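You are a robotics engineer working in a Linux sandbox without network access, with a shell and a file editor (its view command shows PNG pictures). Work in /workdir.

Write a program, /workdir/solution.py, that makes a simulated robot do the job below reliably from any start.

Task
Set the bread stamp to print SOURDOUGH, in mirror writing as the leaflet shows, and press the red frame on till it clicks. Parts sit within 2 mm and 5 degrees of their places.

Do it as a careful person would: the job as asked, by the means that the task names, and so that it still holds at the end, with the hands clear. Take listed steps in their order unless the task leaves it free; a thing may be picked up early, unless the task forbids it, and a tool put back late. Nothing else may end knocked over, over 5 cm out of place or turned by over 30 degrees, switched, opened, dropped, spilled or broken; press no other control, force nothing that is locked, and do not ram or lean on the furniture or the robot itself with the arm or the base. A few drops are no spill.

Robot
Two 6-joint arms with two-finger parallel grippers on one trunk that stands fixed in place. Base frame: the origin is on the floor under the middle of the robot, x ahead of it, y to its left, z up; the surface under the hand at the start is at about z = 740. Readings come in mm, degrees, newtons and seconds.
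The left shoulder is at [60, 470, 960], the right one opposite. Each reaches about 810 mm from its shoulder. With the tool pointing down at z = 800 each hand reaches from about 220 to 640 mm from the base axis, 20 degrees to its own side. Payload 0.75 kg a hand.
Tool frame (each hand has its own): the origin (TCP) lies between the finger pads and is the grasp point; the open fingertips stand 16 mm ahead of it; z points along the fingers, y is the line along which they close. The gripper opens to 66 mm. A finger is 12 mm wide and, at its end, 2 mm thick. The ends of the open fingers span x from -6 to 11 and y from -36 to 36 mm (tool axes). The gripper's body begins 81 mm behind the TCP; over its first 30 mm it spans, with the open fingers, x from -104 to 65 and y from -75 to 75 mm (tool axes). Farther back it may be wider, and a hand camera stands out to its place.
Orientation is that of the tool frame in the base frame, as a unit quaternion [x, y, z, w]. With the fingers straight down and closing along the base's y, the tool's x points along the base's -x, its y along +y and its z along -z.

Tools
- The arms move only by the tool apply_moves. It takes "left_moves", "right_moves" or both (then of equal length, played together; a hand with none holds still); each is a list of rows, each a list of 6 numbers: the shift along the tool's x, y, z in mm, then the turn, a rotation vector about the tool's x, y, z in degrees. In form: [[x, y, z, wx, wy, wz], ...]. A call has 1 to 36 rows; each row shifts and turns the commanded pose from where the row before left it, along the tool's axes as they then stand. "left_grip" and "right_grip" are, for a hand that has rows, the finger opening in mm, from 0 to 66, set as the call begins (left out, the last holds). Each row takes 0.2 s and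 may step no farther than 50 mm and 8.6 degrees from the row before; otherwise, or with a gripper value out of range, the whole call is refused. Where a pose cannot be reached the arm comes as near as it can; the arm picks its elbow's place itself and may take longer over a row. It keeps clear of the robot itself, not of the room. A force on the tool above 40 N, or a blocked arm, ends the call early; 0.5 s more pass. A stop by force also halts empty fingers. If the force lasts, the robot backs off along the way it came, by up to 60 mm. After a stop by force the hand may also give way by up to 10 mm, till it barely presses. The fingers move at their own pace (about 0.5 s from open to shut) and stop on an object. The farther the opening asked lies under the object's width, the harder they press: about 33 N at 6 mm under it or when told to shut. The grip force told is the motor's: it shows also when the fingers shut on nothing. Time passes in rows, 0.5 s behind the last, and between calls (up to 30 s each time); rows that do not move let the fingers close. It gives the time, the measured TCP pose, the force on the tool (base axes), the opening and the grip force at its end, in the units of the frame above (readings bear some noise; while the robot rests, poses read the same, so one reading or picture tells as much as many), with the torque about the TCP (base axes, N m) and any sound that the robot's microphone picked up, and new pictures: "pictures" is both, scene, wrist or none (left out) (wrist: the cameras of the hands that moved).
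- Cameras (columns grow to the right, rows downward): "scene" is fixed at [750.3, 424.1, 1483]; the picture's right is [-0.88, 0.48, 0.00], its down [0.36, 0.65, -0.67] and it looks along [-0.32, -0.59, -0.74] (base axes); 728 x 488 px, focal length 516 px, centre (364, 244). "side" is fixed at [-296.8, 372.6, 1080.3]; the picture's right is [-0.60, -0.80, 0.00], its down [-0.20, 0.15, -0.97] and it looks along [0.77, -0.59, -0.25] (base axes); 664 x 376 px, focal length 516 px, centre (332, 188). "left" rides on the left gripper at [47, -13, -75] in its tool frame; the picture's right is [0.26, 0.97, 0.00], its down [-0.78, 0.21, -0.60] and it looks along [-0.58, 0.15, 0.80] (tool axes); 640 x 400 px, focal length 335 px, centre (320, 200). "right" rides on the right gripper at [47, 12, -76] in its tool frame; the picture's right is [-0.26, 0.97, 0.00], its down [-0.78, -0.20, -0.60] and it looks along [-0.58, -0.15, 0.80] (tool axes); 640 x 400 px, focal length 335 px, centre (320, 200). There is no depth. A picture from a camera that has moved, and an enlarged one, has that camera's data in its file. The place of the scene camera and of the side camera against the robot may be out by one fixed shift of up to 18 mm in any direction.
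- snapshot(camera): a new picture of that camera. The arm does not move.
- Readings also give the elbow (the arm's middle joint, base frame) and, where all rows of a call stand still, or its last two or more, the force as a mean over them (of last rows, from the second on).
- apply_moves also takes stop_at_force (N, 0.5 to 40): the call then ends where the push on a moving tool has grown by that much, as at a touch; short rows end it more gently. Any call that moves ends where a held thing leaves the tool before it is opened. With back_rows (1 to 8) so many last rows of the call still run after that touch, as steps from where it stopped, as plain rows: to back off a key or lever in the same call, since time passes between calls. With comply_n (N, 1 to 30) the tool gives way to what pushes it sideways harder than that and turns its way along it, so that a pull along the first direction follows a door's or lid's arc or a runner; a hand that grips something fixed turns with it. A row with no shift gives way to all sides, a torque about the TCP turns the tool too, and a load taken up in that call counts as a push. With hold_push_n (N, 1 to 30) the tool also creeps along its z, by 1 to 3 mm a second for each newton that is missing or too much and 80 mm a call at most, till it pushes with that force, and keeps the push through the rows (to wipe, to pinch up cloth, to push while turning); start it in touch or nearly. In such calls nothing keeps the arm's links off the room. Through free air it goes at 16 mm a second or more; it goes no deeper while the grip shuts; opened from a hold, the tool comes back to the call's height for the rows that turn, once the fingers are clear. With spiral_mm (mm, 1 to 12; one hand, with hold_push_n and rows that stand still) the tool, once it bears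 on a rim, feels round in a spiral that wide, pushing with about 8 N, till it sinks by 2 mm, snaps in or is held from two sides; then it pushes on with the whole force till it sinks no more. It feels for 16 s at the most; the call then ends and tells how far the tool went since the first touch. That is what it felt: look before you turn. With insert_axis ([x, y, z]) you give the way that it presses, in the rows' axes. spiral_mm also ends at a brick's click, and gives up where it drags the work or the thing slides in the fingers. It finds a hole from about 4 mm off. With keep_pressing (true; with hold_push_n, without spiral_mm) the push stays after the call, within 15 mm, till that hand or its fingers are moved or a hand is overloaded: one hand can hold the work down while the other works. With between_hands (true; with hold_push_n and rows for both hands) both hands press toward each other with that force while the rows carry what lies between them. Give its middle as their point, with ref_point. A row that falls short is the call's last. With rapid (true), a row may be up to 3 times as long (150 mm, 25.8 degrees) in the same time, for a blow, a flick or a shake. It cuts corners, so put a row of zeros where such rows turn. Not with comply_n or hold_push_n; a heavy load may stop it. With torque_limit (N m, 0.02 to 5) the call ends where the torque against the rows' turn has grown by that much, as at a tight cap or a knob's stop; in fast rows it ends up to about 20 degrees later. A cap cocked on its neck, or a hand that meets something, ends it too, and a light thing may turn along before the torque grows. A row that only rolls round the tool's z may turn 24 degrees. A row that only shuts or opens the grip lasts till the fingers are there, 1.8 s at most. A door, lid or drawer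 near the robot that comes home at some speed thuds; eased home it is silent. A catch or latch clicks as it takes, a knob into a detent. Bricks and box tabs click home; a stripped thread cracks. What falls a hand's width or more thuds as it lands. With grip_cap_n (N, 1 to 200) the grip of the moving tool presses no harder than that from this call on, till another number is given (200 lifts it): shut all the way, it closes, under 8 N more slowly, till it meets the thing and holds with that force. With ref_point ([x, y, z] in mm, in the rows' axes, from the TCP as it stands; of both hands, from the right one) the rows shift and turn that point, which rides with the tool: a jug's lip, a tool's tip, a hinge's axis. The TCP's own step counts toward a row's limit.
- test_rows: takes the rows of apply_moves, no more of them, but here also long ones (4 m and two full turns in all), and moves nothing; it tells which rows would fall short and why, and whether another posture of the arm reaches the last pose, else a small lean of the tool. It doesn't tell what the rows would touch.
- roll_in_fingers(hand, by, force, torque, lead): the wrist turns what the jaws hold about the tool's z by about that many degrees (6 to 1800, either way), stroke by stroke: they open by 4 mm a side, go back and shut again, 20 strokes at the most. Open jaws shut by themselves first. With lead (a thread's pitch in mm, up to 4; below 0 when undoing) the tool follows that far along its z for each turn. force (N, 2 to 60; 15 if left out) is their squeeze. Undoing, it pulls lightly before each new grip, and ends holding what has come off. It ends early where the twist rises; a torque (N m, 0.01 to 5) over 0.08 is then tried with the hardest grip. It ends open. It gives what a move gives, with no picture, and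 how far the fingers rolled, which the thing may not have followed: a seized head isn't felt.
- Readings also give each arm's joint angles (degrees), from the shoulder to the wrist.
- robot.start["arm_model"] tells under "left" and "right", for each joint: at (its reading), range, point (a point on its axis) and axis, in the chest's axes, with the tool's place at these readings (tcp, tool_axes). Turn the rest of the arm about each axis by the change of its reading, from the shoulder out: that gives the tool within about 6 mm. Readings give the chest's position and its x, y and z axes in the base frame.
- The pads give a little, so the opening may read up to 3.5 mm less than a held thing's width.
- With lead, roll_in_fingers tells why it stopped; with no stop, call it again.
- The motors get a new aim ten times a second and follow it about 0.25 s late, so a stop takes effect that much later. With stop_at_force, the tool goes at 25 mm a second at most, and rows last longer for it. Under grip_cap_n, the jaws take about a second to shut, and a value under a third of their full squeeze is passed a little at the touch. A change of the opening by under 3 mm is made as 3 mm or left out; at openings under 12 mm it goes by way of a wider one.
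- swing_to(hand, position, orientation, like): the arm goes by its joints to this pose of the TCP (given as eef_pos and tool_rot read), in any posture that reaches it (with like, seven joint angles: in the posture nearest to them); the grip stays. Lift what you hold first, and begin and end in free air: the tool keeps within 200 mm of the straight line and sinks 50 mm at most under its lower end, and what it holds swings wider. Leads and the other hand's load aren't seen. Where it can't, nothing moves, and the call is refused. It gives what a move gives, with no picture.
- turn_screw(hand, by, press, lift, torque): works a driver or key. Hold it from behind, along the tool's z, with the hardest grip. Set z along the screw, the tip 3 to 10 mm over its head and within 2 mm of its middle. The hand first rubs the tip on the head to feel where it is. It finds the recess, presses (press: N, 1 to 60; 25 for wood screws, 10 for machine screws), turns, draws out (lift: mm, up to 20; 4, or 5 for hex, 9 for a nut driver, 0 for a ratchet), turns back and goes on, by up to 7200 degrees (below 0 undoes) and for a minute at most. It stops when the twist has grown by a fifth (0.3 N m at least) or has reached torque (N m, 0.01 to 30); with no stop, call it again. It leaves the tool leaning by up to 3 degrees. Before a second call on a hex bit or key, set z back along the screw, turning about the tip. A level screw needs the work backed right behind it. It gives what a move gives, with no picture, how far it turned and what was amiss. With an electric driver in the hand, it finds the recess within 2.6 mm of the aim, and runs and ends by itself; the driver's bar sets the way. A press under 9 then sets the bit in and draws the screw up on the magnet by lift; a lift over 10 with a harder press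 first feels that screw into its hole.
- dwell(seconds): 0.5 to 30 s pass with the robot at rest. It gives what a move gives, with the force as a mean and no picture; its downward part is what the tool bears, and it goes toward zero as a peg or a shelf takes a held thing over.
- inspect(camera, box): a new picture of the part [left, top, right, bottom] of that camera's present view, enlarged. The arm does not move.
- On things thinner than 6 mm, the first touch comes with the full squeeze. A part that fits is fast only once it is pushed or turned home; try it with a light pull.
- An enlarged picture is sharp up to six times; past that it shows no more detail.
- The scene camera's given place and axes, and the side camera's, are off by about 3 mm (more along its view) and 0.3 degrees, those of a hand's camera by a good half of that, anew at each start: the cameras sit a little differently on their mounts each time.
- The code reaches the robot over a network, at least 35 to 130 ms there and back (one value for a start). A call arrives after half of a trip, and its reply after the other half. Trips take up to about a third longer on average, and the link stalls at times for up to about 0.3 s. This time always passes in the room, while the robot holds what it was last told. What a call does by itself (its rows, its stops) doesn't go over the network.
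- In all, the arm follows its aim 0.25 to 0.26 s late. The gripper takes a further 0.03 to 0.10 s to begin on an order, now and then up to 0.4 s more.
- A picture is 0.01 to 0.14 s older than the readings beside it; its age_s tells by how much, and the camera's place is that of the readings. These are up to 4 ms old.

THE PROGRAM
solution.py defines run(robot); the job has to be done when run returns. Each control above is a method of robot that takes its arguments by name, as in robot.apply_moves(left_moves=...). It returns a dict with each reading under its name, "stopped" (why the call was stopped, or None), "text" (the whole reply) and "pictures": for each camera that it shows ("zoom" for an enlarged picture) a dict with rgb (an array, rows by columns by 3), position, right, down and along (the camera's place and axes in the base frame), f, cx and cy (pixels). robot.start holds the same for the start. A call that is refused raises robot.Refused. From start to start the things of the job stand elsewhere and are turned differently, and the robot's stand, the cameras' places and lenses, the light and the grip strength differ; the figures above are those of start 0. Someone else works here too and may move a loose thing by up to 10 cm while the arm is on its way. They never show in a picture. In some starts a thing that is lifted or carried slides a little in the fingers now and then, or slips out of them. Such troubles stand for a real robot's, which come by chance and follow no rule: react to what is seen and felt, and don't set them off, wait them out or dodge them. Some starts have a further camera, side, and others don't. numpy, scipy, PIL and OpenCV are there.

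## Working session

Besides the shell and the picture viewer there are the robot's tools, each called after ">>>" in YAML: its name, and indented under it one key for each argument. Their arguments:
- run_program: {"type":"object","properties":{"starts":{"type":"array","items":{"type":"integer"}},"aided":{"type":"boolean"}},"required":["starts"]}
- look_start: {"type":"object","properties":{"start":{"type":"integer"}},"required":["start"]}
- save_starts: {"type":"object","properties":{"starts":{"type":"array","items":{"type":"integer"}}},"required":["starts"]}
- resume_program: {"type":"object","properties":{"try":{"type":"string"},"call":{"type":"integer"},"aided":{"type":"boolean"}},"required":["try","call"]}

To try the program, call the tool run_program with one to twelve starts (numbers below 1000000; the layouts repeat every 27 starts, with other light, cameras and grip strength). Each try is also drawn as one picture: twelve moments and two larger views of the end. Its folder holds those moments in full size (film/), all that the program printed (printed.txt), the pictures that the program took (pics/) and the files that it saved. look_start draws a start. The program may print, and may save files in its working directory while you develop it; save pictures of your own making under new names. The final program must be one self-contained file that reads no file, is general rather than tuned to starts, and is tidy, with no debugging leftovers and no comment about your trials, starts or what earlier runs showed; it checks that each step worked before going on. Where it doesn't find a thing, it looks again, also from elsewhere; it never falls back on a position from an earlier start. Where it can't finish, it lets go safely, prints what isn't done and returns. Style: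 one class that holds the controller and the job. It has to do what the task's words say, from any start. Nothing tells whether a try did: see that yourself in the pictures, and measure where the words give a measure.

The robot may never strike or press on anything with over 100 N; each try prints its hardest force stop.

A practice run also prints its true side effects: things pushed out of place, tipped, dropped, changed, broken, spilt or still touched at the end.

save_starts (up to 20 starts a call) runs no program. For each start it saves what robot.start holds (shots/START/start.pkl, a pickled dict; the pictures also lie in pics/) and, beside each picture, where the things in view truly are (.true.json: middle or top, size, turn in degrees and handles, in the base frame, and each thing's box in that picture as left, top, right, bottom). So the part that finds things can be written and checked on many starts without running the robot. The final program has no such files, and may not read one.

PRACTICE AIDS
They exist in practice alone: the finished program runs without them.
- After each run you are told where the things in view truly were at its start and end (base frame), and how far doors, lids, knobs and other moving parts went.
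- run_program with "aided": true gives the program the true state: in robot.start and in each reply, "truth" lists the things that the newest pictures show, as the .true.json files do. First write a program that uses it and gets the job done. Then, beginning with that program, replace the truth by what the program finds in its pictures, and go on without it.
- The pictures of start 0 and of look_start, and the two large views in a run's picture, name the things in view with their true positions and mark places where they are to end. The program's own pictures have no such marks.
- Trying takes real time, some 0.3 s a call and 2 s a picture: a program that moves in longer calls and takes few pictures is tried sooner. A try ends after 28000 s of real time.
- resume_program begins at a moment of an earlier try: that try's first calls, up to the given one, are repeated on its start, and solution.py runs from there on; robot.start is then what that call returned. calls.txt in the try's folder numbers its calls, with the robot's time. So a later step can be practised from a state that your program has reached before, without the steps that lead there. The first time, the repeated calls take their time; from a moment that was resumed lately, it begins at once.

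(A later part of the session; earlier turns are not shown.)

View /tmp/a.png

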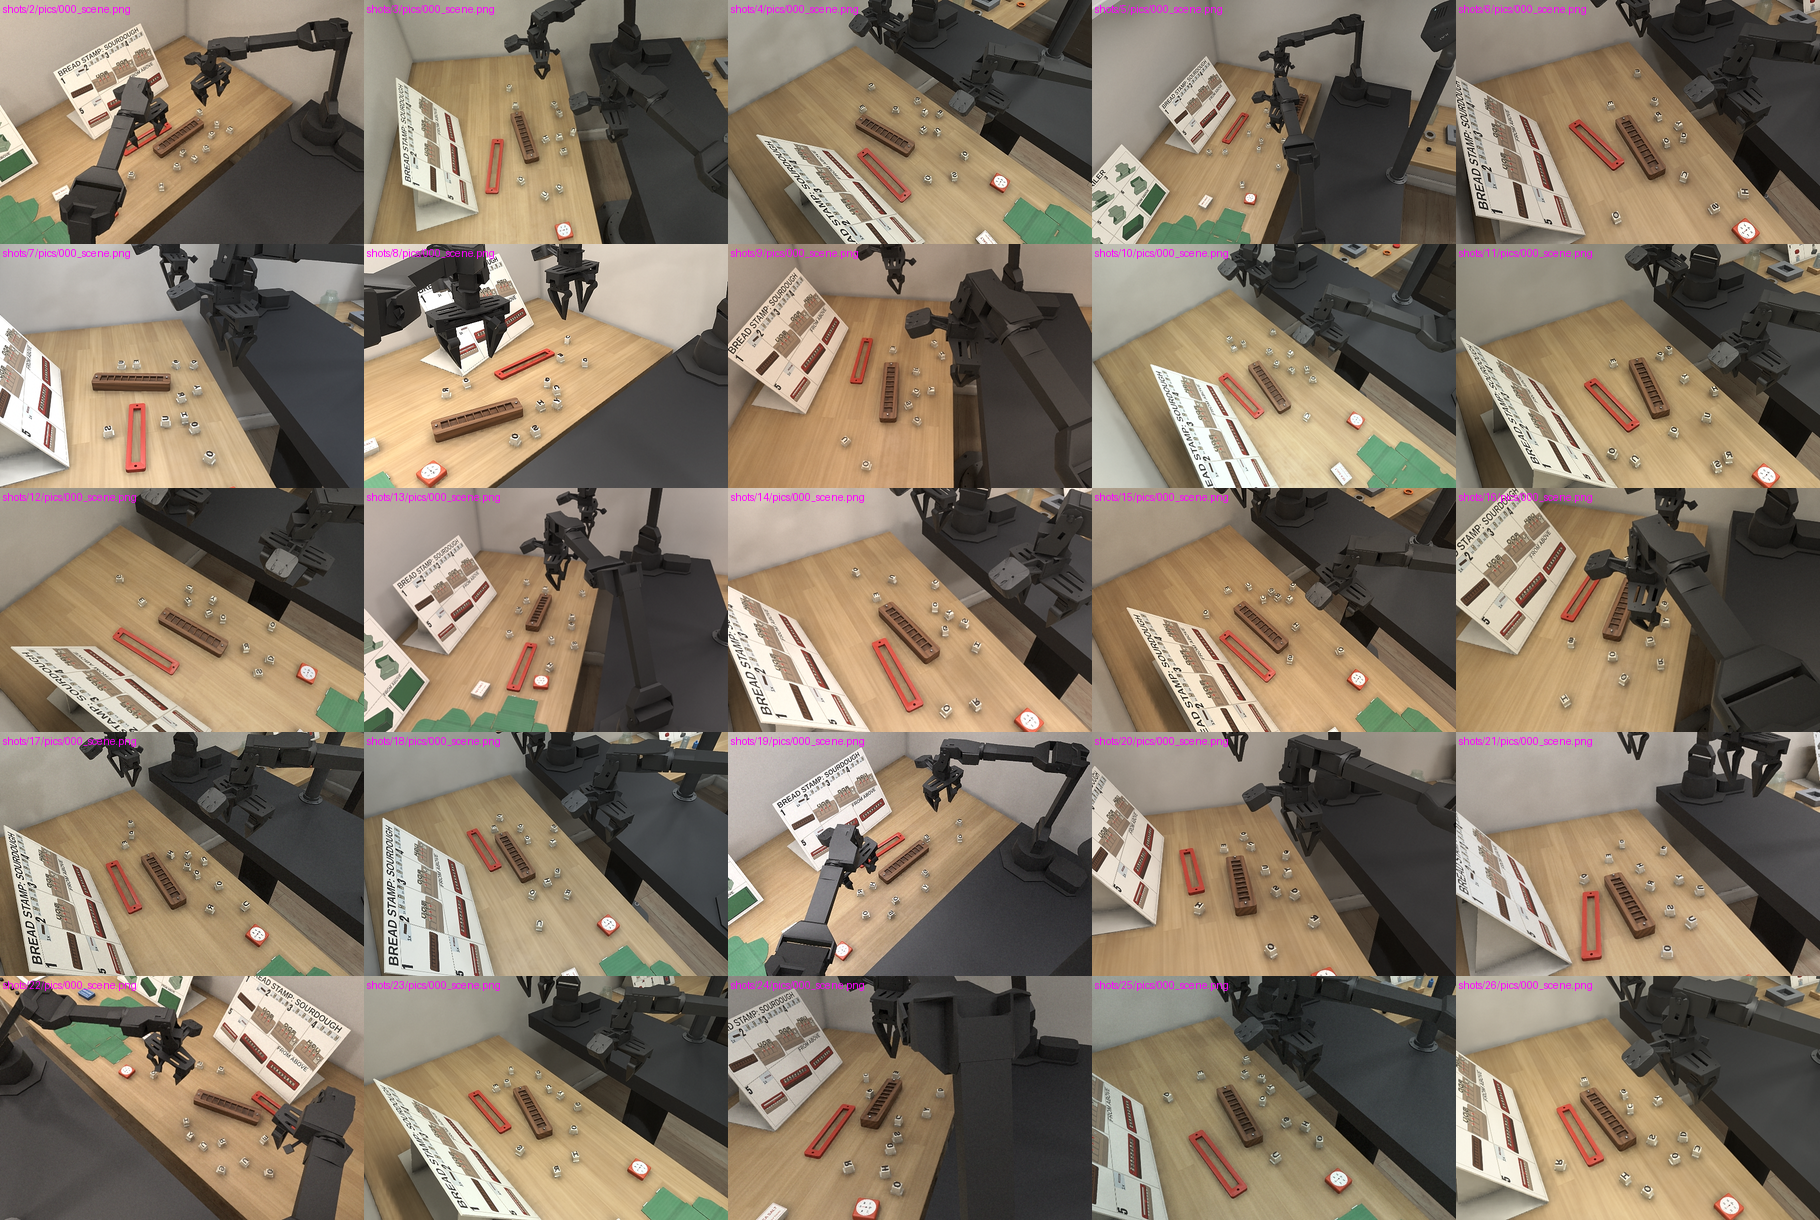

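View /tmp/b.png

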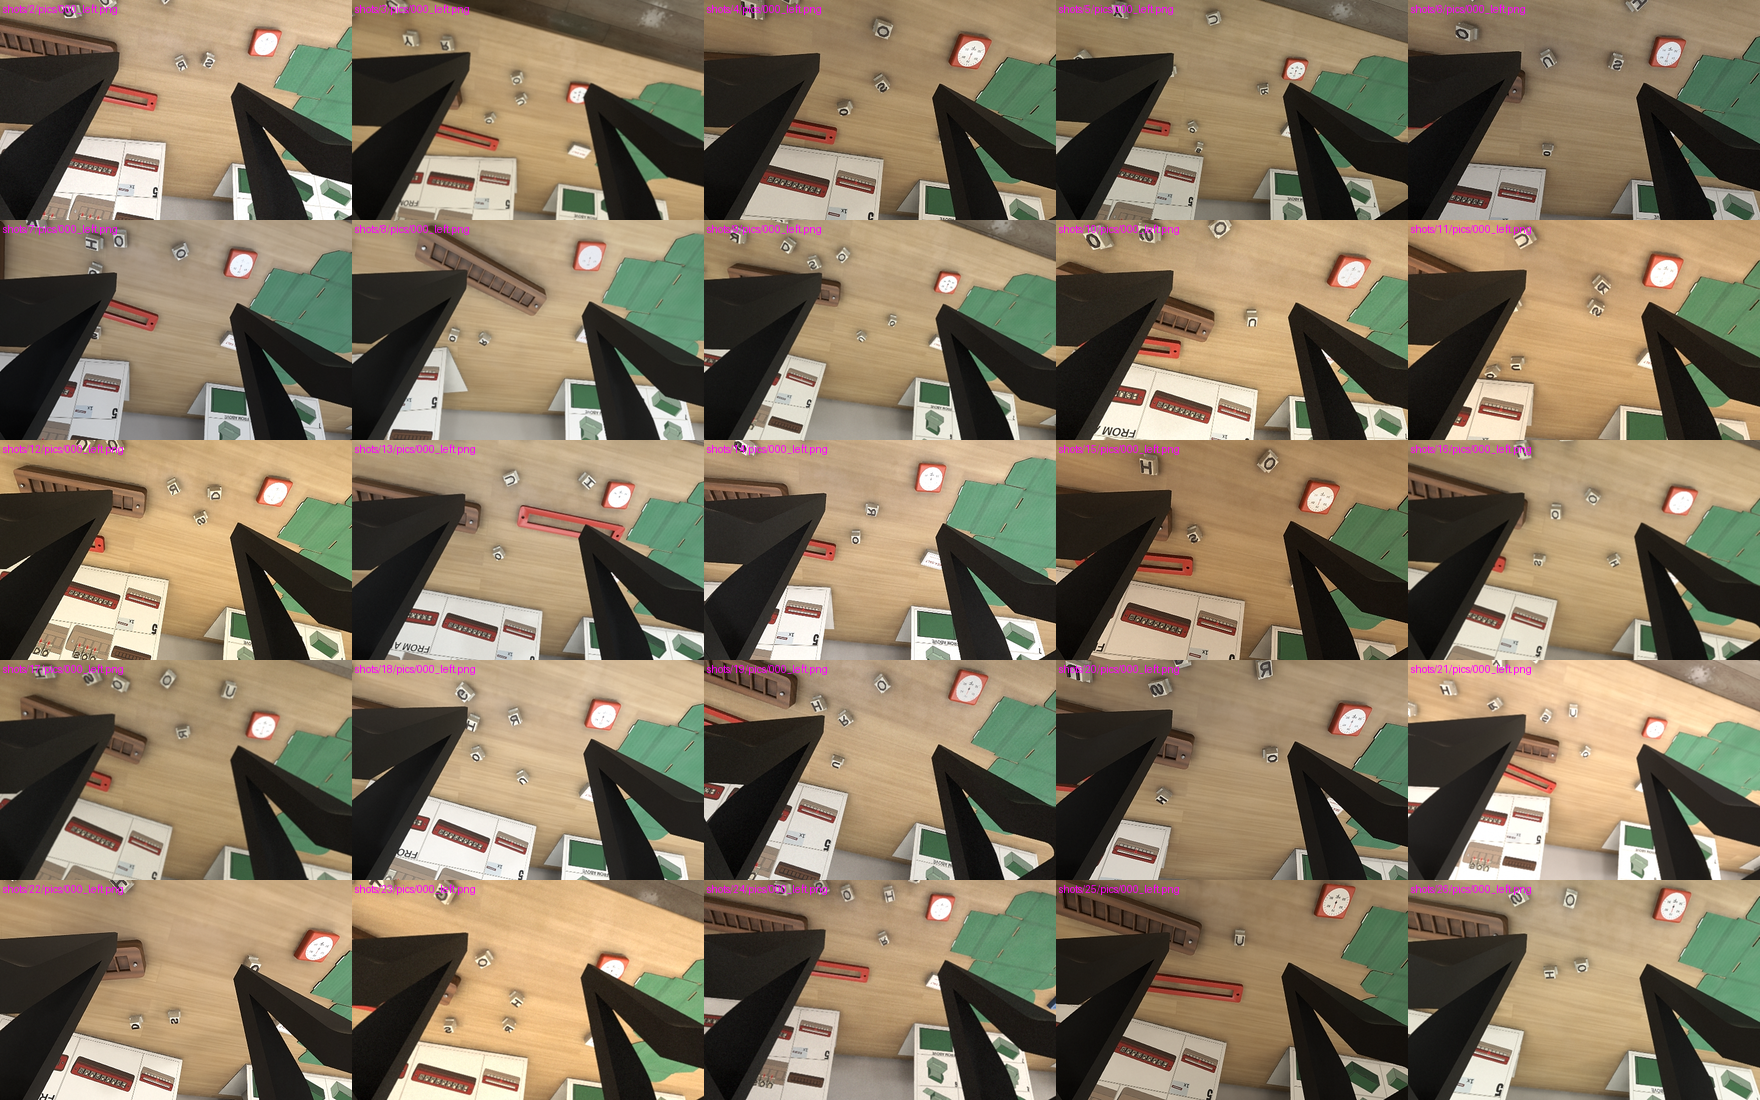

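```bash
cd /workdir; cat > dev/kin.py <<'E'
import numpy as np
from scipy.spatial.transform import Rotation
def rot(axis, deg):
    return Rotation.from_euler(axis, deg, degrees=True).as_matrix()
UP=np.hypot(300,60); FORE=300.; HAND=199.7
def fk(q,sh):
    # q: yaw, shoulder (from vertical, forward +), elbow bend, roll, pitch, spin ; links along local z
    R=rot('z',q[0])@rot('y',q[1]); p=sh+UP*R[:,2]
    R=R@rot('y',q[2]); p=p+FORE*R[:,2]
    R=R@rot('z',q[3])@rot('y',q[4])@rot('z',q[5])
    return p+HAND*R[:,2],R
def ik(p,R,sh):
    w=p-HAND*R[:,2]-sh; r=np.hypot(w[0],w[1]); d=np.linalg.norm(w)
    yaw=np.degrees(np.arctan2(w[1],w[0]))
    c=(d*d-UP*UP-FORE*FORE)/(2*UP*FORE)
    el=np.arccos(np.clip(c,-1,1))
    s=np.degrees(np.arctan2(r,w[2])-np.arctan2(FORE*np.sin(el),UP+FORE*np.cos(el))); el=np.degrees(el)
    M=(rot('z',yaw)@rot('y',s+el)).T@R
    return np.array([yaw,s,el,np.degrees(np.arctan2(M[1,2],M[0,2])),np.degrees(np.arccos(M[2,2])),np.degrees(np.arctan2(M[2,1],-M[2,0]))])
E
python3 - <<'E'
import sys; sys.path.insert(0,'dev')
from kin import *
import pickle,glob
np.set_printoptions(precision=2,suppress=True,linewidth=200)
L=[pickle.load(open(f'shots/{s}/start.pkl','rb')) for s in range(4)]+[pickle.load(open(f'runs/005_start0/{n}.pkl','rb'))[1] for n in ('a0','b0','c0')]
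for d in L:
  for h,y in (('left',470),('right',-470)):
    sh=np.array(d['chest position'])+[60,y,0]
    q=ik(np.array(d[h+'_eef_pos']),Rotation.from_quat(d[h+'_tool_rot']).as_matrix(),sh)
    print(h,q,d[h+'_joint angles'],d['chest position'])
m=L[0]['arm_model']
for h in m:
    P=np.array(m[h]['point']); print(np.linalg.norm(P[3]-P[1]),np.linalg.norm(P[5]-P[3]),np.linalg.norm(m[h]['tcp']-P[5]), np.array(m[h]['tool_axes'])@(m[h]['tcp']-P[5]))
# hand camera in tool frame across starts
for s in range(6):
    d=pickle.load(open(f'shots/{s}/start.pkl','rb'))
    for h in ('left','right'):
        R=Rotation.from_quat(d[h+'_tool_rot']).as_matrix(); p=d['pictures'][h]
        print(h,R.T@(p['position']-d[h+'_eef_pos']),np.round(R.T@p['right'],3).tolist(),np.round(R.T@p['along'],3).tolist())
E
```

```text
left [-55.77  47.08  34.18  -0.01 100.14 -55.43] [55.8, 35.9, 0.0, 45.3, 0.0, 100.2, 55.4] [-0.0, -0.2, 960.1]
right [20.8   1.02 94.39  0.11 85.52 20.68] [20.7, -10.2, 0.0, 105.6, 0.2, 85.6, 20.5] [-0.0, -0.2, 960.1]
left [-55.98  48.59  31.45   0.04 101.45 -55.74] [55.9, 37.3, 0.0, 42.8, 0.0, 101.4, 55.7] [-0.0, 0.3, 960.0]
right [22.63 16.72 74.49 -0.07 89.81 22.52] [22.6, 5.5, 0.0, 85.7, 0.0, 89.8, 22.5] [-0.0, 0.3, 960.0]
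left [-53.76  37.28  48.3    0.03  95.82 -53.41] [53.7, 26.1, 0.0, 59.5, 0.0, 95.8, 53.4] [0.1, 0.2, 960.1]
right [40.82 20.73 82.35 -0.09 78.05 40.61] [40.8, 9.6, 0.0, 93.5, 0.0, 78.2, 40.6] [0.1, 0.2, 960.1]
left [-61.39  33.52  51.43   0.05  96.33 -61.04] [61.4, 22.3, 0.0, 62.7, 0.0, 96.4, 61.0] [-0.1, 0.2, 959.9]
right [27.61 24.57 75.35  0.07 81.21 27.37] [27.7, 13.4, 0.0, 86.6, 0.0, 81.2, 27.4] [-0.1, 0.2, 959.9]
left [-50.59   0.94  98.68   0.22  81.54 -50.39] [50.6, -10.3, 0.0, 109.9, -0.2, 81.5, 50.3] [-0.0, -0.2, 960.1]
right [ 34.    44.24  61.54  -0.28  73.82 -56.33] [34.0, 33.1, 0.0, 72.6, -0.2, 74.0, -56.4] [-0.0, -0.2, 960.1]
left [-50.55   0.9   98.74   0.22  81.52 -50.35] [50.5, -10.3, 0.0, 110.0, -0.2, 81.5, 50.3] [-0.0, -0.2, 960.1]
right [ 34.02  49.77  68.01   0.18  62.02 -55.9 ] [34.1, 38.6, 0.0, 79.2, 0.0, 62.1, -55.8] [-0.0, -0.2, 960.1]
left [-50.54   0.84  98.84   0.22  81.48 -50.35] [50.5, -10.4, 0.0, 110.0, -0.2, 81.5, 50.3] [-0.0, -0.2, 960.1]
right [ 40.85  62.95  48.71 -27.24  94.38 -44.87] [40.8, 51.7, 0.0, 60.0, -27.3, 94.4, -44.9] [-0.0, -0.2, 960.1]
305.91590347675617 299.9342261229952 199.75830395755767 [  0.     0.01 199.76]
305.8484265122186 299.99561663464345 199.72849070675923 [  0.01  -0.01 199.74]
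left [ 48.49 -12.85 -76.5 ] [0.255, 0.967, -0.001] [-0.578, 0.153, 0.801]
right [ 46.91  12.28 -76.71] [-0.257, 0.966, -0.002] [-0.577, -0.152, 0.802]
left [ 48.02 -13.21 -76.34] [0.257, 0.966, 0.001] [-0.575, 0.152, 0.804]
right [ 47.39  12.68 -75.95] [-0.256, 0.967, 0.002] [-0.575, -0.154, 0.803]
left [ 45.79 -12.54 -76.33] [0.257, 0.966, -0.0] [-0.577, 0.154, 0.803]
right [ 47.42  12.81 -76.53] [-0.256, 0.967, -0.0] [-0.576, -0.152, 0.803]
left [ 47.89 -11.86 -76.17] [0.256, 0.967, -0.001] [-0.575, 0.153, 0.803]
right [ 47.33  12.47 -76.26] [-0.258, 0.966, 0.002] [-0.577, -0.155, 0.802]
left [ 47.4  -11.2  -76.31] [0.256, 0.967, 0.002] [-0.577, 0.151, 0.803]
right [ 47.4   12.23 -76.23] [-0.258, 0.966, 0.001] [-0.576, -0.154, 0.803]
left [ 45.61 -12.8  -76.45] [0.256, 0.967, 0.001] [-0.576, 0.152, 0.803]
right [ 47.23  12.62 -76.19] [-0.256, 0.967, -0.001] [-0.577, -0.152, 0.802]
```

```bash
cd /workdir; cat > dev/base.py <<'E'
import pickle
from PIL import Image
R=Rotation
np.set_printoptions(precision=2,suppress=True,linewidth=200)
DOWN=np.diag([-1.,1,-1])
def Rz(a): return rot('z',a)
def Ry(a): return rot('y',a)
def Rx(a): return rot('x',a)
class B:
    def __init__(s,robot):
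        s.r=robot; s.st=dict(robot.start); s.log=[]
        s.sh={'left':np.array([60,470,960.]),'right':np.array([60,-470,960.])}
        s.cmd={h:s.pose(h) for h in s.sh}
    def pose(s,h): return np.array(s.st[h+'_eef_pos']),R.from_quat(s.st[h+'_tool_rot']).as_matrix()
    def q(s,h): return ik(*s.pose(h),s.sh[h])
    def qc(s,h): return ik(*s.cmd[h],s.sh[h])
    def path(s,h,poses,grip=None,**k):
        p0,R0=s.cmd[h]; rows=[]
        for p,Rm in poses:
            rows.append([float(v) for v in np.r_[R0.T@(p-p0),R.from_matrix(R0.T@Rm).as_rotvec(degrees=True)]]); p0,R0=p,Rm
        if grip is not None: k[h+'_grip']=grip
        r=s.r.apply_moves(**{h+'_moves':rows},**k); s.st.update(r); s.cmd[h]=(p0,R0)
        s.log.append((h,s.st['t'],s.qc(h),s.q(h),s.pose(h),s.cmd[h],s.st[h+'_contact_force'],s.st[h+'_wrist_torque'],s.st[h+'_joint angles']))
        return r
    def go(s,h,p,Rm,step=30,quiet=False,**k):
        p0,R0=s.cmd[h]; rv=R.from_matrix(R0.T@Rm).as_rotvec(degrees=True); d=np.array(p)-p0
        n=int(max(1,np.ceil(np.linalg.norm(d)/step),np.ceil(np.linalg.norm(rv)/8)))
        r=s.path(h,[(p0+d*(i+1)/n,R0@R.from_rotvec(rv*(i+1)/n,degrees=True).as_matrix()) for i in range(n)],**k)
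        p1,R1=s.pose(h)
        if not quiet: print('go',np.array(p),'err',p1-p,R.from_matrix(R1@Rm.T).as_rotvec(degrees=True),r['stopped'],s.st[h+'_contact_force'],s.q(h)-s.qc(h))
        return r
    def shot(s,n,cam,box=None):
        r=s.r.snapshot(camera=cam) if box is None else s.r.inspect(camera=cam,box=[int(v) for v in box])
        p=r['pictures'][cam if box is None else 'zoom']
        Image.fromarray(p['rgb']).save(n+'.png'); pickle.dump((p,{k:v for k,v in s.st.items() if k!='pictures'}),open(n+'.pkl','wb'))
        return p
    def dump(s): pickle.dump(s.log,open('log.pkl','wb'))
E
cat > dev/e1.py <<'E'
def run(robot):
    b=B(robot); h='right'
    b.go('left',[250,240,1016],DOWN)
    Rt=Rz(-90)@DOWN@Ry(20)
    print(ik(np.array([476,-120,830.]),Rt,b.sh[h]))
    b.go(h,[476,-120,900],Rt); b.go(h,[476,-120,830],Rt)
    q0=b.qc(h); off=0
    for d,n in ((0.08,20),(-0.08,40),(0.08,40),(-0.16,20),(0.16,10)):
        for i in range(n):
            off+=d
            b.path(h,[fk(q0+off*np.array([1,1,-1,1,1,1]),b.sh[h])])
    for i in range(3):
        b.st.update(robot.dwell(seconds=3)); print(b.q(h)-b.qc(h))
    b.dump()
E
cat dev/kin.py dev/base.py dev/e1.py > solution.py
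python3 - <<'E'
import sys; sys.path.insert(0,'dev')
from kin import *
DOWN=np.diag([-1.,1,-1])
for t in (20,-20):
    Rt=rot('z',-90)@DOWN@rot('y',t); print(Rt.round(2),ik(np.array([476,-120,830.]),Rt,np.array([60,-470,960.])))
E
```

```text
[[-0.    1.   -0.  ]
 [ 0.94  0.    0.34]
 [ 0.34  0.   -0.94]] [ 34.10428762  50.39368068  66.8609273   20.74856037  53.07216949
 112.95465353]
[[-0.    1.    0.  ]
 [ 0.94  0.   -0.34]
 [-0.34  0.   -0.94]] [ 45.15805015  72.56091048  23.95263414 -14.08630581  97.7209567
 135.00771993]
```

>>> run_program:
  starts: [0,3]

```text
start 0: the program ran to its end; ended at 127 s after 136 calls; force stops 0; side effects: none; picture: runs/006_start0/film.png
truly, at the start (base frame, mm): bread stamp block middle [479.0, -119.0, 758.0], turned -93.0 degrees; letter s block middle [495.0, 133.0, 753.0], turned -174.0 degrees; letter o block middle [345.0, -208.0, 753.0], turned 108.0 degrees; letter u block middle [320.0, -19.0, 753.0], turned 71.0 degrees; letter r block middle [412.0, -144.0, 753.0], turned 164.0 degrees; letter d block middle [557.0, 60.0, 753.0], turned -113.0 degrees; letter o block middle [380.0, -54.0, 753.0], turned 1.0 degrees; letter u block middle [419.0, -296.0, 753.0], turned 148.0 degrees; letter g block middle [306.0, -257.0, 753.0], turned -142.0 degrees; letter h block middle [384.0, 194.0, 753.0], turned -45.0 degrees; stamp frame middle [599.0, -123.0, 745.0], turned -94.0 degrees; letter y block middle [327.0, -105.0, 753.0], turned -85.0 degrees; letter e block middle [482.0, -285.0, 753.0], turned -98.0 degrees; thermometer middle [362.0, 255.0, 748.0], turned -82.0 degrees; green mailer right inner wall middle [402.0, 353.0, 741.0], turned to 0.0 degrees (shut 90.0, open 0.0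); salt box middle [537.0, 330.0, 748.0], turned -98.0 degrees
truly, at the end (base frame, mm): bread stamp block middle [479.0, -119.0, 758.0], turned -93.0 degrees; letter s block middle [495.0, 133.0, 753.0], turned -174.0 degrees; letter o block middle [345.0, -208.0, 753.0], turned 108.0 degrees; letter u block middle [320.0, -19.0, 753.0], turned 71.0 degrees; letter r block middle [412.0, -144.0, 753.0], turned 164.0 degrees; letter d block middle [557.0, 60.0, 753.0], turned -113.0 degrees; letter o block middle [380.0, -54.0, 753.0], turned 1.0 degrees; letter u block middle [419.0, -296.0, 753.0], turned 148.0 degrees; letter g block middle [306.0, -257.0, 753.0], turned -142.0 degrees; letter h block middle [384.0, 194.0, 753.0], turned -45.0 degrees; stamp frame middle [599.0, -123.0, 745.0], turned -94.0 degrees; letter y block middle [327.0, -105.0, 753.0], turned -85.0 degrees; letter e block middle [482.0, -285.0, 753.0], turned -98.0 degrees; thermometer middle [362.0, 255.0, 748.0], turned -82.0 degrees; green mailer right inner wall middle [402.0, 353.0, 741.0], turned to 0.0 degrees (shut 90.0, open 0.0); bread stamp leaflet middle [789.0, 33.0, 873.0], turned -80.0 degrees
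truly, parts that move: green mailer right inner wall turns from 90 (shut) to 0 (open) degrees: 0 at the start, 0 to 0 on the way, 0 at the end; green mailer right front ear turns from 90 (shut) to 0 (open) degrees: -0 at the start, -0 to -0 on the way, -0 at the end; green mailer right wall top turns from 90 (shut) to 0 (open) degrees: 0 at the start, 0 to 0 on the way, 0 at the end
go [ 250  240 1016] err [-1.3 -2.3 -1.1] [-0.11 -0.23  0.23] None [3.3, -6.5, 1.8] [-0.54  0.06  0.15  0.11 -0.45 -0.79]
[ 34.1   50.39  66.86  20.75  53.07 112.95]
go [ 476 -120  900] err [-0.2 -3.8 -2.5] [-0.72  0.2   0.28] None [-9.3, -7.3, -1.4] [-0.19  0.07  0.21 -0.5   0.37 -0.22]
go [ 476 -120  830] err [ 2.8 -1.4  2.6] [-0.21 -0.23 -0.12] None [2.0, 1.0, 2.9] [-0.19 -0.05 -0.52 -0.48  0.44  0.31]
[-0.33  0.28 -0.24 -0.56  0.48 -0.12]
[-0.36  0.29 -0.25 -0.35  0.44 -0.35]
[-0.33  0.32 -0.31 -0.36  0.45 -0.31]

start 3: the program ran to its end; ended at 120 s after 136 calls; force stops 0; side effects: none; picture: runs/006_start3/film.png
truly, at the start (base frame, mm): bread stamp block middle [508.0, -173.0, 758.0], turned -79.0 degrees; letter s block middle [361.0, -274.0, 753.0], turned -150.0 degrees; letter o block middle [407.0, 60.0, 753.0], turned -149.0 degrees; letter u block middle [321.0, -174.0, 753.0], turned -25.0 degrees; letter r block middle [370.0, -87.0, 753.0], turned -77.0 degrees; letter d block middle [553.0, -443.0, 753.0], turned -24.0 degrees; letter o block middle [532.0, 16.0, 753.0], turned 37.0 degrees; letter u block middle [458.0, 81.0, 753.0], turned -136.0 degrees; letter g block middle [375.0, -323.0, 753.0], turned -141.0 degrees; letter h block middle [428.0, -151.0, 753.0], turned -65.0 degrees; stamp frame middle [619.0, -63.0, 745.0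], turned -96.0 degrees; letter e block middle [532.0, -335.0, 753.0], turned -98.0 degrees; letter y block middle [377.0, -155.0, 753.0], turned -85.0 degrees; thermometer middle [412.0, 205.0, 748.0], turned -82.0 degrees; green mailer right inner wall middle [452.0, 303.0, 741.0], turned to 0.0 degrees (shut 90.0, open 0.0); green mailer right front ear middle [370.0, 376.0, 741.0], turned to -0.0 degrees (shut 90.0, open 0.0)
truly, at the end (base frame, mm): bread stamp block middle [508.0, -173.0, 758.0], turned -79.0 degrees; letter s block middle [361.0, -274.0, 753.0], turned -150.0 degrees; letter o block middle [407.0, 60.0, 753.0], turned -149.0 degrees; letter u block middle [321.0, -174.0, 753.0], turned -25.0 degrees; letter r block middle [370.0, -87.0, 753.0], turned -77.0 degrees; letter d block middle [553.0, -443.0, 753.0], turned -24.0 degrees; letter o block middle [532.0, 16.0, 753.0], turned 37.0 degrees; letter u block middle [458.0, 81.0, 753.0], turned -136.0 degrees; letter g block middle [375.0, -323.0, 753.0], turned -141.0 degrees; letter h block middle [407.0, -241.0, 753.0], turned -74.0 degrees; stamp frame middle [619.0, -63.0, 745.0], turned -96.0 degrees; letter y block middle [377.0, -155.0, 753.0], turned -85.0 degrees; letter e block middle [532.0, -335.0, 753.0], turned -98.0 degrees; thermometer middle [412.0, 205.0, 748.0], turned -82.0 degrees; bread stamp leaflet middle [812.0, -72.0, 873.0], turned -78.0 degrees; green mailer right front ear middle [370.0, 376.0, 741.0], turned to -0.0 degrees (shut 90.0, open 0.0)
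truly, parts that move: green mailer right inner wall turns from 90 (shut) to 0 (open) degrees: 0 at the start, 0 to 0 on the way, 0 at the end; green mailer right front ear turns from 90 (shut) to 0 (open) degrees: -0 at the start, -0 to -0 on the way, -0 at the end
go [ 250  240 1016] err [-1.  -2.5 -0.1] [-0.23  0.23 -0.11] None [4.5, -7.3, 1.8] [-0.24  0.23 -0.21 -0.33 -0.05 -0.07]
[ 34.1   50.39  66.86  20.75  53.07 112.95]
go [ 476 -120  900] err [-0.2 -4.1  0.6] [-0.29 -0.04  0.24] None [-8.6, -6.2, 0.5] [-0.3  -0.42  0.55 -0.2   0.13 -0.46]
go [ 476 -120  830] err [ 4.  -0.9  5.7] [ 0.19 -0.46 -0.16] None [0.6, 1.5, 3.3] [-0.29 -0.31 -0.58 -0.21  0.4   0.1 ]
[-0.15  0.09 -0.47 -0.63  0.34  0.3 ]
[-0.13  0.14 -0.52 -0.64  0.33  0.33]
[-0.1   0.14 -0.5  -0.61  0.31  0.25]
```

```bash
cd /workdir; python3 -c "import matplotlib" ; cat > dev/plot.py <<'E'
import numpy as np, cv2
COL=[(200,0,0),(0,140,0),(0,0,220),(200,120,0),(150,0,150),(0,150,150),(90,90,90)]
def panel(series,w=420,h=330,title='',dots=True):
    im=np.full((h,w,3),255,np.uint8)
    X=np.concatenate([np.asarray(s[0],float) for s in series]);Y=np.concatenate([np.asarray(s[1],float) for s in series])
    x0,x1,y0,y1=X.min(),X.max()+1e-9,Y.min(),Y.max()+1e-9
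    f=lambda x,y:(int(40+(x-x0)/(x1-x0)*(w-50)),int(h-20-(y-y0)/(y1-y0)*(h-40)))
    def ticks(a,b):
        st=10**np.floor(np.log10((b-a)/3)); st*= 1 if (b-a)/st<8 else 2 if (b-a)/st<16 else 5
        return np.arange(np.ceil(a/st)*st,b,st)
    for t in ticks(x0,x1): cv2.line(im,f(t,y0),f(t,y1),(225,)*3); cv2.putText(im,f'{t:.3g}',(f(t,y0)[0]-10,h-5),0,.35,(0,0,0))
    for t in ticks(y0,y1): cv2.line(im,f(x0,t),f(x1,t),(225,)*3); cv2.putText(im,f'{round(t,6):.3g}',(2,f(x0,t)[1]+3),0,.35,(0,0,0))
    for k,(x,y) in enumerate(series):
        P=np.array([f(a,b) for a,b in zip(x,y)]); cv2.polylines(im,[P],False,COL[k%7],1,cv2.LINE_AA)
        if dots:
            for p in P: cv2.circle(im,tuple(map(int,p)),2,COL[k%7],-1)
    cv2.putText(im,title,(45,14),0,.45,(0,0,0)); return im
def grid(ps,cols,out):
    while len(ps)%cols: ps.append(np.full_like(ps[0],255))
    cv2.imwrite(out,np.vstack([np.hstack(ps[i:i+cols]) for i in range(0,len(ps),cols)])[...,::-1])
E
python3 - <<'E'
import sys; sys.path.insert(0,'dev')
from plot import *; import pickle
ps=[]
for s in (0,3):
    L=pickle.load(open(f'runs/006_start{s}/log.pkl','rb'))[2:]
    qc=np.array([l[2] for l in L]);q=np.array([l[3] for l in L]); i=np.arange(len(L))
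    for j in range(6): ps.append(panel([(i,qc[:,j]-qc[0,j]),(i,q[:,j]-qc[0,j])],w=560,h=290,title=f'start {s} joint {j}'))
grid(ps,3,'/tmp/a.png')
E
```

```text
Traceback (most recent call last):
  File "<string>", line 1, in <module>
    import matplotlib
ModuleNotFoundError: No module named 'matplotlib'
```

View /tmp/a.png

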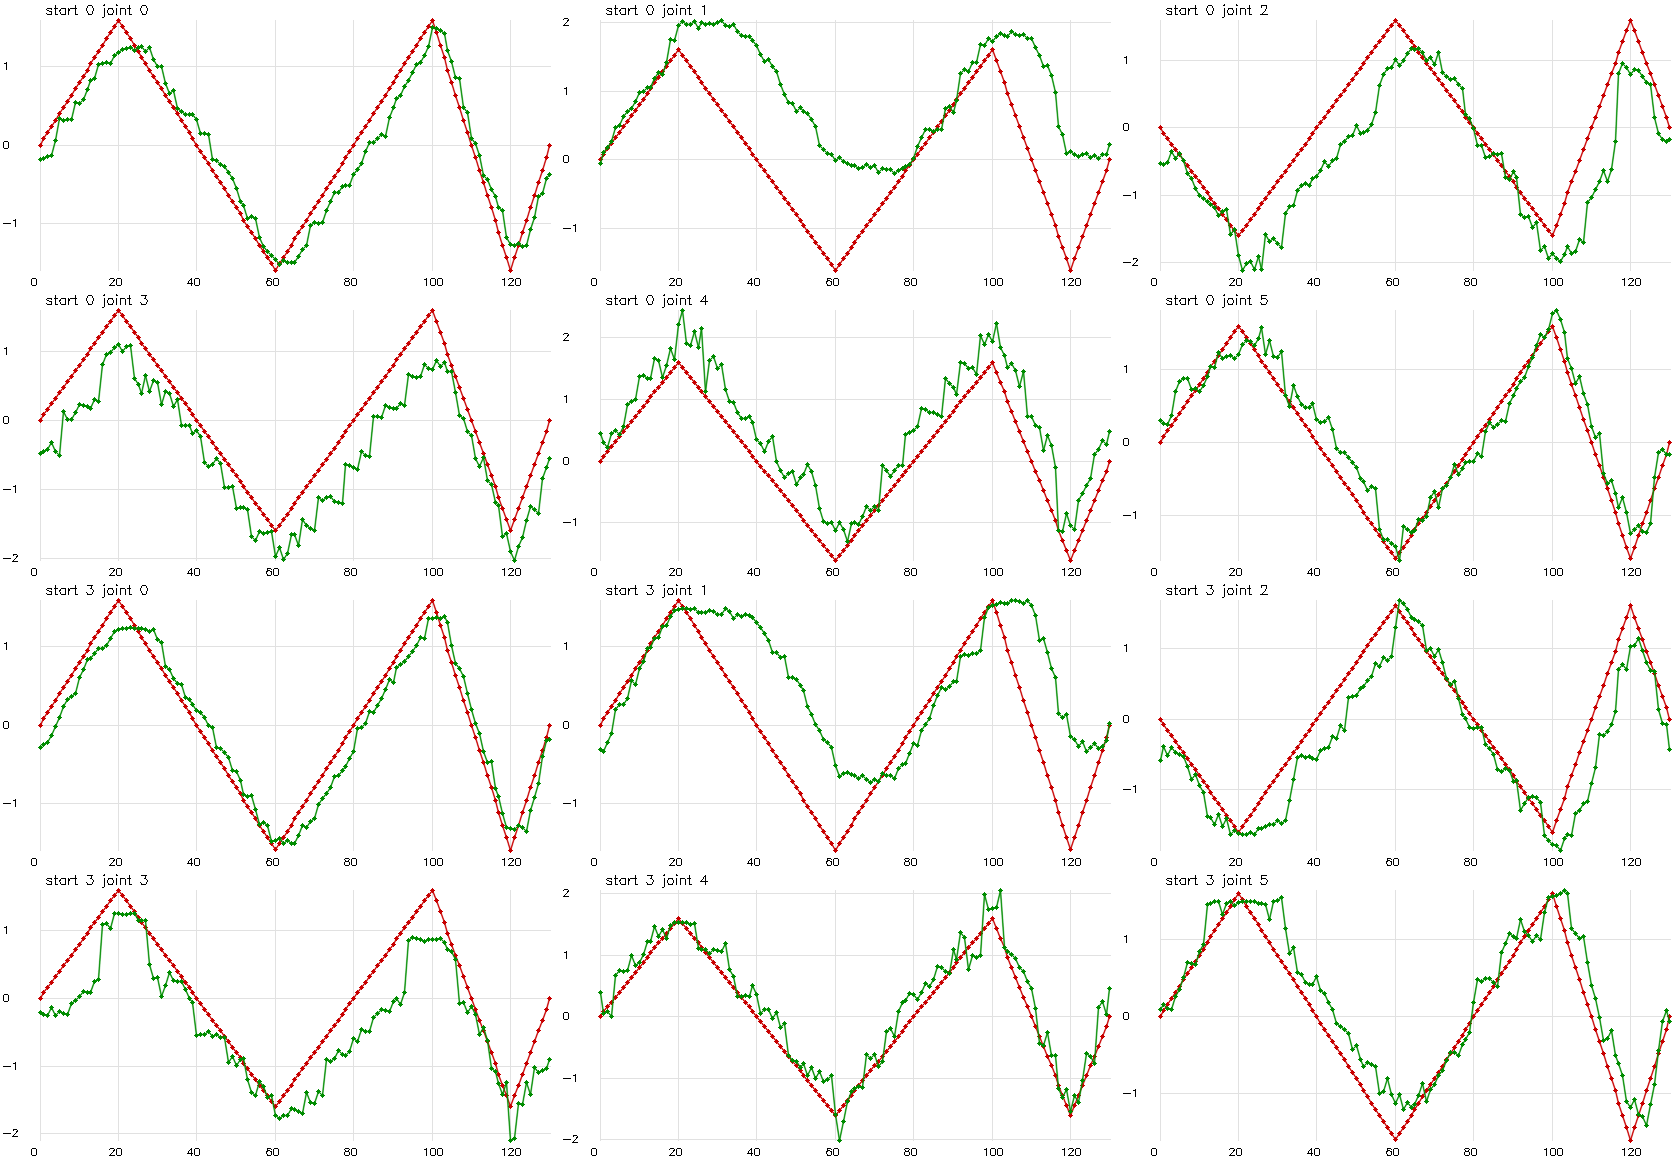

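```bash
cd /workdir; cat > dev/e2.py <<'E'
import cv2
def proj(p,X):
    d=np.asarray(X,float)-p['position']; z=d@p['along']
    return np.stack([p['cx']+p['f']*(d@p['right'])/z,p['cy']+p['f']*(d@p['down'])/z],-1)
def run(robot):
    b=B(robot); h='right'
    b.go('left',[250,300,1016],DOWN)
    T={}
    def upd(r):
        for t in r.get('truth',[]): T[t['name']]=t
    upd(robot.start); upd(robot.snapshot(camera='scene'))
    for n in 'sudghrye':
      for k,(yaw,tilt) in enumerate(((-90,37),(20,0))):
        t=T[f'letter {n} block']; c=np.array(t['centre'],float); c[2]=767
        Rt=Rz(yaw)@DOWN@Ry(tilt)
        for it in range(2):
            b.go(h,c-Rt[:,2]*35+[0,0,20],Rt,quiet=True)
            r=robot.snapshot(camera=h); p=r['pictures'][h]
            cand=[x for x in r['truth'] if x['name']==t['name']]
            if not cand:
                upd(robot.snapshot(camera='scene')); t=T[f'letter {n} block']; c=np.array(t['centre'],float); c[2]=767
            else: break
        if not cand: continue
        t=min(cand,key=lambda x:np.linalg.norm(np.array(x['centre'])-c)); bx=np.array(t['box'],float)
        print(n,t,proj(p,t['centre']))
        m=(bx[:2]+bx[2:])/2; hh=max((bx[3]-bx[1])/2,(bx[2]-bx[0])/3.2)+3
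        m=np.clip(m,[hh*1.6,hh],[640-hh*1.6,400-hh])
        b.shot(f'{n}{k}',h,[m[0]-hh*1.6,m[1]-hh,m[0]+hh*1.6,m[1]+hh])
    b.go(h,[400,-300,900],DOWN)
    for w in (66,45,30,18,0):
        b.path(h,[b.cmd[h]]*4,grip=w); print(w,b.st['right_width']); b.shot(f'w{w}',h)
    r=robot.snapshot(camera='side'); p=r['pictures']['side']; m=proj(p,b.pose(h)[0]+[0,0,60]); b.shot('side','side',[m[0]-100,m[1]-60,m[0]+100,m[1]+60])
E
cat dev/kin.py dev/base.py dev/e2.py > solution.py
```

```text
(no output)
```

>>> run_program:
  starts: [3]
  aided: true

```text
start 3: the program crashed; ended at 6 s after 4 calls; force stops 0; side effects: none; picture: runs/007_start3/film.png
truly, at the start (base frame, mm): bread stamp block middle [508.0, -173.0, 758.0], turned -79.0 degrees; letter s block middle [361.0, -274.0, 753.0], turned -150.0 degrees; letter o block middle [407.0, 60.0, 753.0], turned -149.0 degrees; letter u block middle [321.0, -174.0, 753.0], turned -25.0 degrees; letter r block middle [370.0, -87.0, 753.0], turned -77.0 degrees; letter d block middle [553.0, -443.0, 753.0], turned -24.0 degrees; letter o block middle [532.0, 16.0, 753.0], turned 37.0 degrees; letter u block middle [458.0, 81.0, 753.0], turned -136.0 degrees; letter g block middle [375.0, -323.0, 753.0], turned -141.0 degrees; letter h block middle [428.0, -151.0, 753.0], turned -65.0 degrees; stamp frame middle [619.0, -63.0, 745.0], turned -96.0 degrees; letter e block middle [532.0, -335.0, 753.0], turned -98.0 degrees; letter y block middle [377.0, -155.0, 753.0], turned -85.0 degrees; thermometer middle [412.0, 205.0, 748.0], turned -82.0 degrees; green mailer right inner wall middle [452.0, 303.0, 741.0], turned to 0.0 degrees (shut 90.0, open 0.0); green mailer right front ear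 middle [370.0, 376.0, 741.0], turned to -0.0 degrees (shut 90.0, open 0.0)
truly, at the end (base frame, mm): bread stamp block middle [508.0, -173.0, 758.0], turned -79.0 degrees; letter s block middle [361.0, -274.0, 753.0], turned -150.0 degrees; letter o block middle [407.0, 60.0, 753.0], turned -149.0 degrees; letter u block middle [321.0, -174.0, 753.0], turned -25.0 degrees; letter r block middle [370.0, -87.0, 753.0], turned -77.0 degrees; letter d block middle [553.0, -443.0, 753.0], turned -24.0 degrees; letter o block middle [532.0, 16.0, 753.0], turned 37.0 degrees; letter u block middle [458.0, 81.0, 753.0], turned -136.0 degrees; letter g block middle [375.0, -323.0, 753.0], turned -141.0 degrees; letter h block middle [428.0, -151.0, 753.0], turned -65.0 degrees; stamp frame middle [619.0, -63.0, 745.0], turned -96.0 degrees; letter y block middle [377.0, -155.0, 753.0], turned -85.0 degrees; letter e block middle [532.0, -335.0, 753.0], turned -98.0 degrees; green mailer right front ear middle [370.0, 376.0, 741.0], turned to -0.0 degrees (shut 90.0, open 0.0); thermometer middle [412.0, 205.0, 748.0], turned -82.0 degrees; green mailer right inner wall middle [452.0, 303.0, 741.0], turned to 0.0 degrees (shut 90.0, open 0.0)
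truly, parts that move: green mailer right inner wall turns from 90 (shut) to 0 (open) degrees: 0 at the start, 0 to 0 on the way, 0 at the end; green mailer right front ear turns from 90 (shut) to 0 (open) degrees: -0 at the start, -0 to -0 on the way, -0 at the end
go [ 250  300 1016] err [-0.1 -2.4  0.2] [-0.34  0.46  0.  ] None [4.4, -5.6, 2.1] [ 0.02  0.36 -0.35 -0.57  0.1   0.11]
Traceback (most recent call last):
  File "solution.py", line 80, in run
    t=min(cand,key=lambda x:np.linalg.norm(np.array(x['centre'])-c)); bx=np.array(t['box'],float)
                                                                                  ~^^^^^^^
KeyError: 'box'
```

```bash
cd /workdir; python3 - <<'E'
s=open('dev/e2.py').read()
s=s.replace("""bx=np.array(t['box'],float)
        print(n,t,proj(p,t['centre']))
        m=(bx[:2]+bx[2:])/2; hh=max((bx[3]-bx[1])/2,(bx[2]-bx[0])/3.2)+3
""","""u=proj(p,np.array(t['centre'])+[0,0,13])
        g=cv2.GaussianBlur(p['rgb'].mean(2).astype(np.float32),(0,0),1); N,lab,stt,cen=cv2.connectedComponentsWithStats((g<0.6*np.median(g[:120])).astype(np.uint8))
        ok=[i for i in range(1,N) if 100<stt[i,4]<2500]; m=cen[min(ok,key=lambda i:np.linalg.norm(cen[i]-u))] if ok else u
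        print(n,t,u,m); hh=50
""")
open('dev/e2.py','w').write(s)
E
cat dev/kin.py dev/base.py dev/e2.py > solution.py
```

```text
(no output)
```

>>> run_program:
  starts: [3]
  aided: true

```text
start 3: the program ran to its end; ended at 58 s after 66 calls; force stops 0; side effects: none; picture: runs/008_start3/film.png
truly, at the start (base frame, mm): bread stamp block middle [508.0, -173.0, 758.0], turned -79.0 degrees; letter s block middle [361.0, -274.0, 753.0], turned -150.0 degrees; letter o block middle [407.0, 60.0, 753.0], turned -149.0 degrees; letter u block middle [321.0, -174.0, 753.0], turned -25.0 degrees; letter r block middle [370.0, -87.0, 753.0], turned -77.0 degrees; letter d block middle [553.0, -443.0, 753.0], turned -24.0 degrees; letter o block middle [532.0, 16.0, 753.0], turned 37.0 degrees; letter u block middle [458.0, 81.0, 753.0], turned -136.0 degrees; letter g block middle [375.0, -323.0, 753.0], turned -141.0 degrees; letter h block middle [428.0, -151.0, 753.0], turned -65.0 degrees; stamp frame middle [619.0, -63.0, 745.0], turned -96.0 degrees; letter e block middle [532.0, -335.0, 753.0], turned -98.0 degrees; letter y block middle [377.0, -155.0, 753.0], turned -85.0 degrees; thermometer middle [412.0, 205.0, 748.0], turned -82.0 degrees; green mailer right inner wall middle [452.0, 303.0, 741.0], turned to 0.0 degrees (shut 90.0, open 0.0); green mailer right front ear middle [370.0, 376.0, 741.0], turned to -0.0 degrees (shut 90.0, open 0.0)
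truly, at the end (base frame, mm): bread stamp block middle [508.0, -173.0, 758.0], turned -79.0 degrees; letter s block middle [361.0, -274.0, 753.0], turned -150.0 degrees; letter o block middle [407.0, 60.0, 753.0], turned -149.0 degrees; letter u block middle [321.0, -174.0, 753.0], turned -25.0 degrees; letter r block middle [370.0, -87.0, 753.0], turned -77.0 degrees; letter d block middle [553.0, -443.0, 753.0], turned -24.0 degrees; letter o block middle [532.0, 16.0, 753.0], turned 37.0 degrees; letter u block middle [458.0, 81.0, 753.0], turned -136.0 degrees; letter g block middle [375.0, -323.0, 753.0], turned -141.0 degrees; letter h block middle [428.0, -151.0, 753.0], turned -65.0 degrees; stamp frame middle [619.0, -63.0, 745.0], turned -96.0 degrees; letter y block middle [377.0, -155.0, 753.0], turned -85.0 degrees; green mailer right front ear middle [370.0, 376.0, 741.0], turned to -0.0 degrees (shut 90.0, open 0.0); thermometer middle [412.0, 205.0, 748.0], turned -82.0 degrees; green mailer right inner wall middle [452.0, 303.0, 741.0], turned to 0.0 degrees (shut 90.0, open 0.0); green mailer right outer wall middle [452.0, 367.0, 741.0], turned to -0.0 degrees (shut 90.0, open 0.0)
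truly, parts that move: green mailer right inner wall turns from 90 (shut) to 0 (open) degrees: 0 at the start, 0 to 0 on the way, 0 at the end; green mailer right front ear turns from 90 (shut) to 0 (open) degrees: -0 at the start, -0 to -0 on the way, -0 at the end; green mailer right outer wall turns from 90 (shut) to 0 (open) degrees: -0 at the start, -0 to -0 on the way, -0 at the end; green mailer right wall top turns from 90 (shut) to 0 (open) degrees: 0 at the start, 0 to 0 on the way, 0 at the end
me': 'letter u block', 'centre': [458.0, 81.0, 753.0], 'size': [17.0, 26.0, 27.0], 'yaw': -136.0, 'tilt': 0, 'foot_top_z': [740.0, 767.0]} [324.36 120.25] [324.4  121.49]
u {'name': 'letter u block', 'centre': [458.0, 81.0, 753.0], 'size': [17.0, 26.0, 27.0], 'yaw': -136.0, 'tilt': 0, 'foot_top_z': [740.0, 767.0]} [321.04 122.13] [319.5  124.04]
d {'name': 'letter d block', 'centre': [553.0, -443.0, 753.0], 'size': [17.0, 26.0, 27.0], 'yaw': -24.0, 'tilt': 0, 'foot_top_z': [740.0, 767.0]} [-12129.05  -5438.24] [-12129.05  -5438.24]
d {'name': 'letter d block', 'centre': [553.0, -443.0, 753.0], 'size': [17.0, 26.0, 27.0], 'yaw': -24.0, 'tilt': 0, 'foot_top_z': [740.0, 767.0]} [-70.25 553.04] [ 17.02 388.8 ]
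g {'name': 'letter g block', 'centre': [375.0, -323.0, 753.0], 'size': [17.0, 26.0, 27.0], 'yaw': -141.0, 'tilt': 0, 'foot_top_z': [740.0, 767.0]} [142.63 716.64] [270.66 298.79]
g {'name': 'letter g block', 'centre': [375.0, -323.0, 753.0], 'size': [17.0, 26.0, 27.0], 'yaw': -141.0, 'tilt': 0, 'foot_top_z': [740.0, 767.0]} [-325.28  290.26] [ 18.63 388.39]
h {'name': 'letter h block', 'centre': [428.0, -151.0, 753.0], 'size': [17.0, 26.0, 27.0], 'yaw': -65.0, 'tilt': 0, 'foot_top_z': [740.0, 767.0]} [ 76.   488.22] [ 17.13 388.75]
h {'name': 'letter h block', 'centre': [428.0, -151.0, 753.0], 'size': [17.0, 26.0, 27.0], 'yaw': -65.0, 'tilt': 0, 'foot_top_z': [740.0, 767.0]} [ 61.01 471.56] [ 17.16 388.76]
r {'name': 'letter r block', 'centre': [370.0, -87.0, 753.0], 'size': [17.0, 26.0, 27.0], 'yaw': -77.0, 'tilt': 0, 'foot_top_z': [740.0, 767.0]} [207.79 541.26] [ 17.59 388.44]
r {'name': 'letter r block', 'centre': [370.0, -87.0, 753.0], 'size': [17.0, 26.0, 27.0], 'yaw': -77.0, 'tilt': 0, 'foot_top_z': [740.0, 767.0]} [125.82 474.2 ] [ 17.48 388.46]
y {'name': 'letter y block', 'centre': [377.0, -155.0, 753.0], 'size': [17.0, 26.0, 27.0], 'yaw': -85.0, 'tilt': 0, 'foot_top_z': [740.0, 767.0]} [ 95.18 553.07] [ 17.77 388.07]
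y {'name': 'letter y block', 'centre': [377.0, -155.0, 753.0], 'size': [17.0, 26.0, 27.0], 'yaw': -85.0, 'tilt': 0, 'foot_top_z': [740.0, 767.0]} [  0.19 477.24] [ 16.78 388.64]
e {'name': 'letter e block', 'centre': [532.0, -335.0, 753.0], 'size': [17.0, 26.0, 27.0], 'yaw': -98.0, 'tilt': 0, 'foot_top_z': [740.0, 767.0]} [441877.86  66532.85] [373.1  376.11]
go [ 400 -300  900] err [-228.3  273.5  -28.2] [  3.8    5.76 -19.83] None [0.5, 0.6, -5.4] [ 46.62  13.56 -14.77   7.11  -1.68  63.04]
66 66.0
45 45.0
30 30.0
18 17.9
0 0.0
```

```bash
cd /workdir; python3 - <<'E'
s=open('dev/e2.py').read()
s=s.replace("for t in r.get('truth',[]): T[t['name']]=t","for t in r.get('truth',[]):\n            if t['centre'][1]<-50: T[t['name']]=t")
s=s.replace("print(n,t,u,m)","print(n,u,m)")
open('dev/e2.py','w').write(s)
s=open('dev/base.py').read()
s=s.replace("        s.log.append","        if r['stopped'] or np.linalg.norm(s.pose(h)[0]-p0)>25: print('resync',r['stopped'],s.pose(h)[0]-p0); s.cmd[h]=s.pose(h)\n        s.log.append")
open('dev/base.py','w').write(s)
E
cat dev/kin.py dev/base.py dev/e2.py > solution.py
```

```text
(no output)
```

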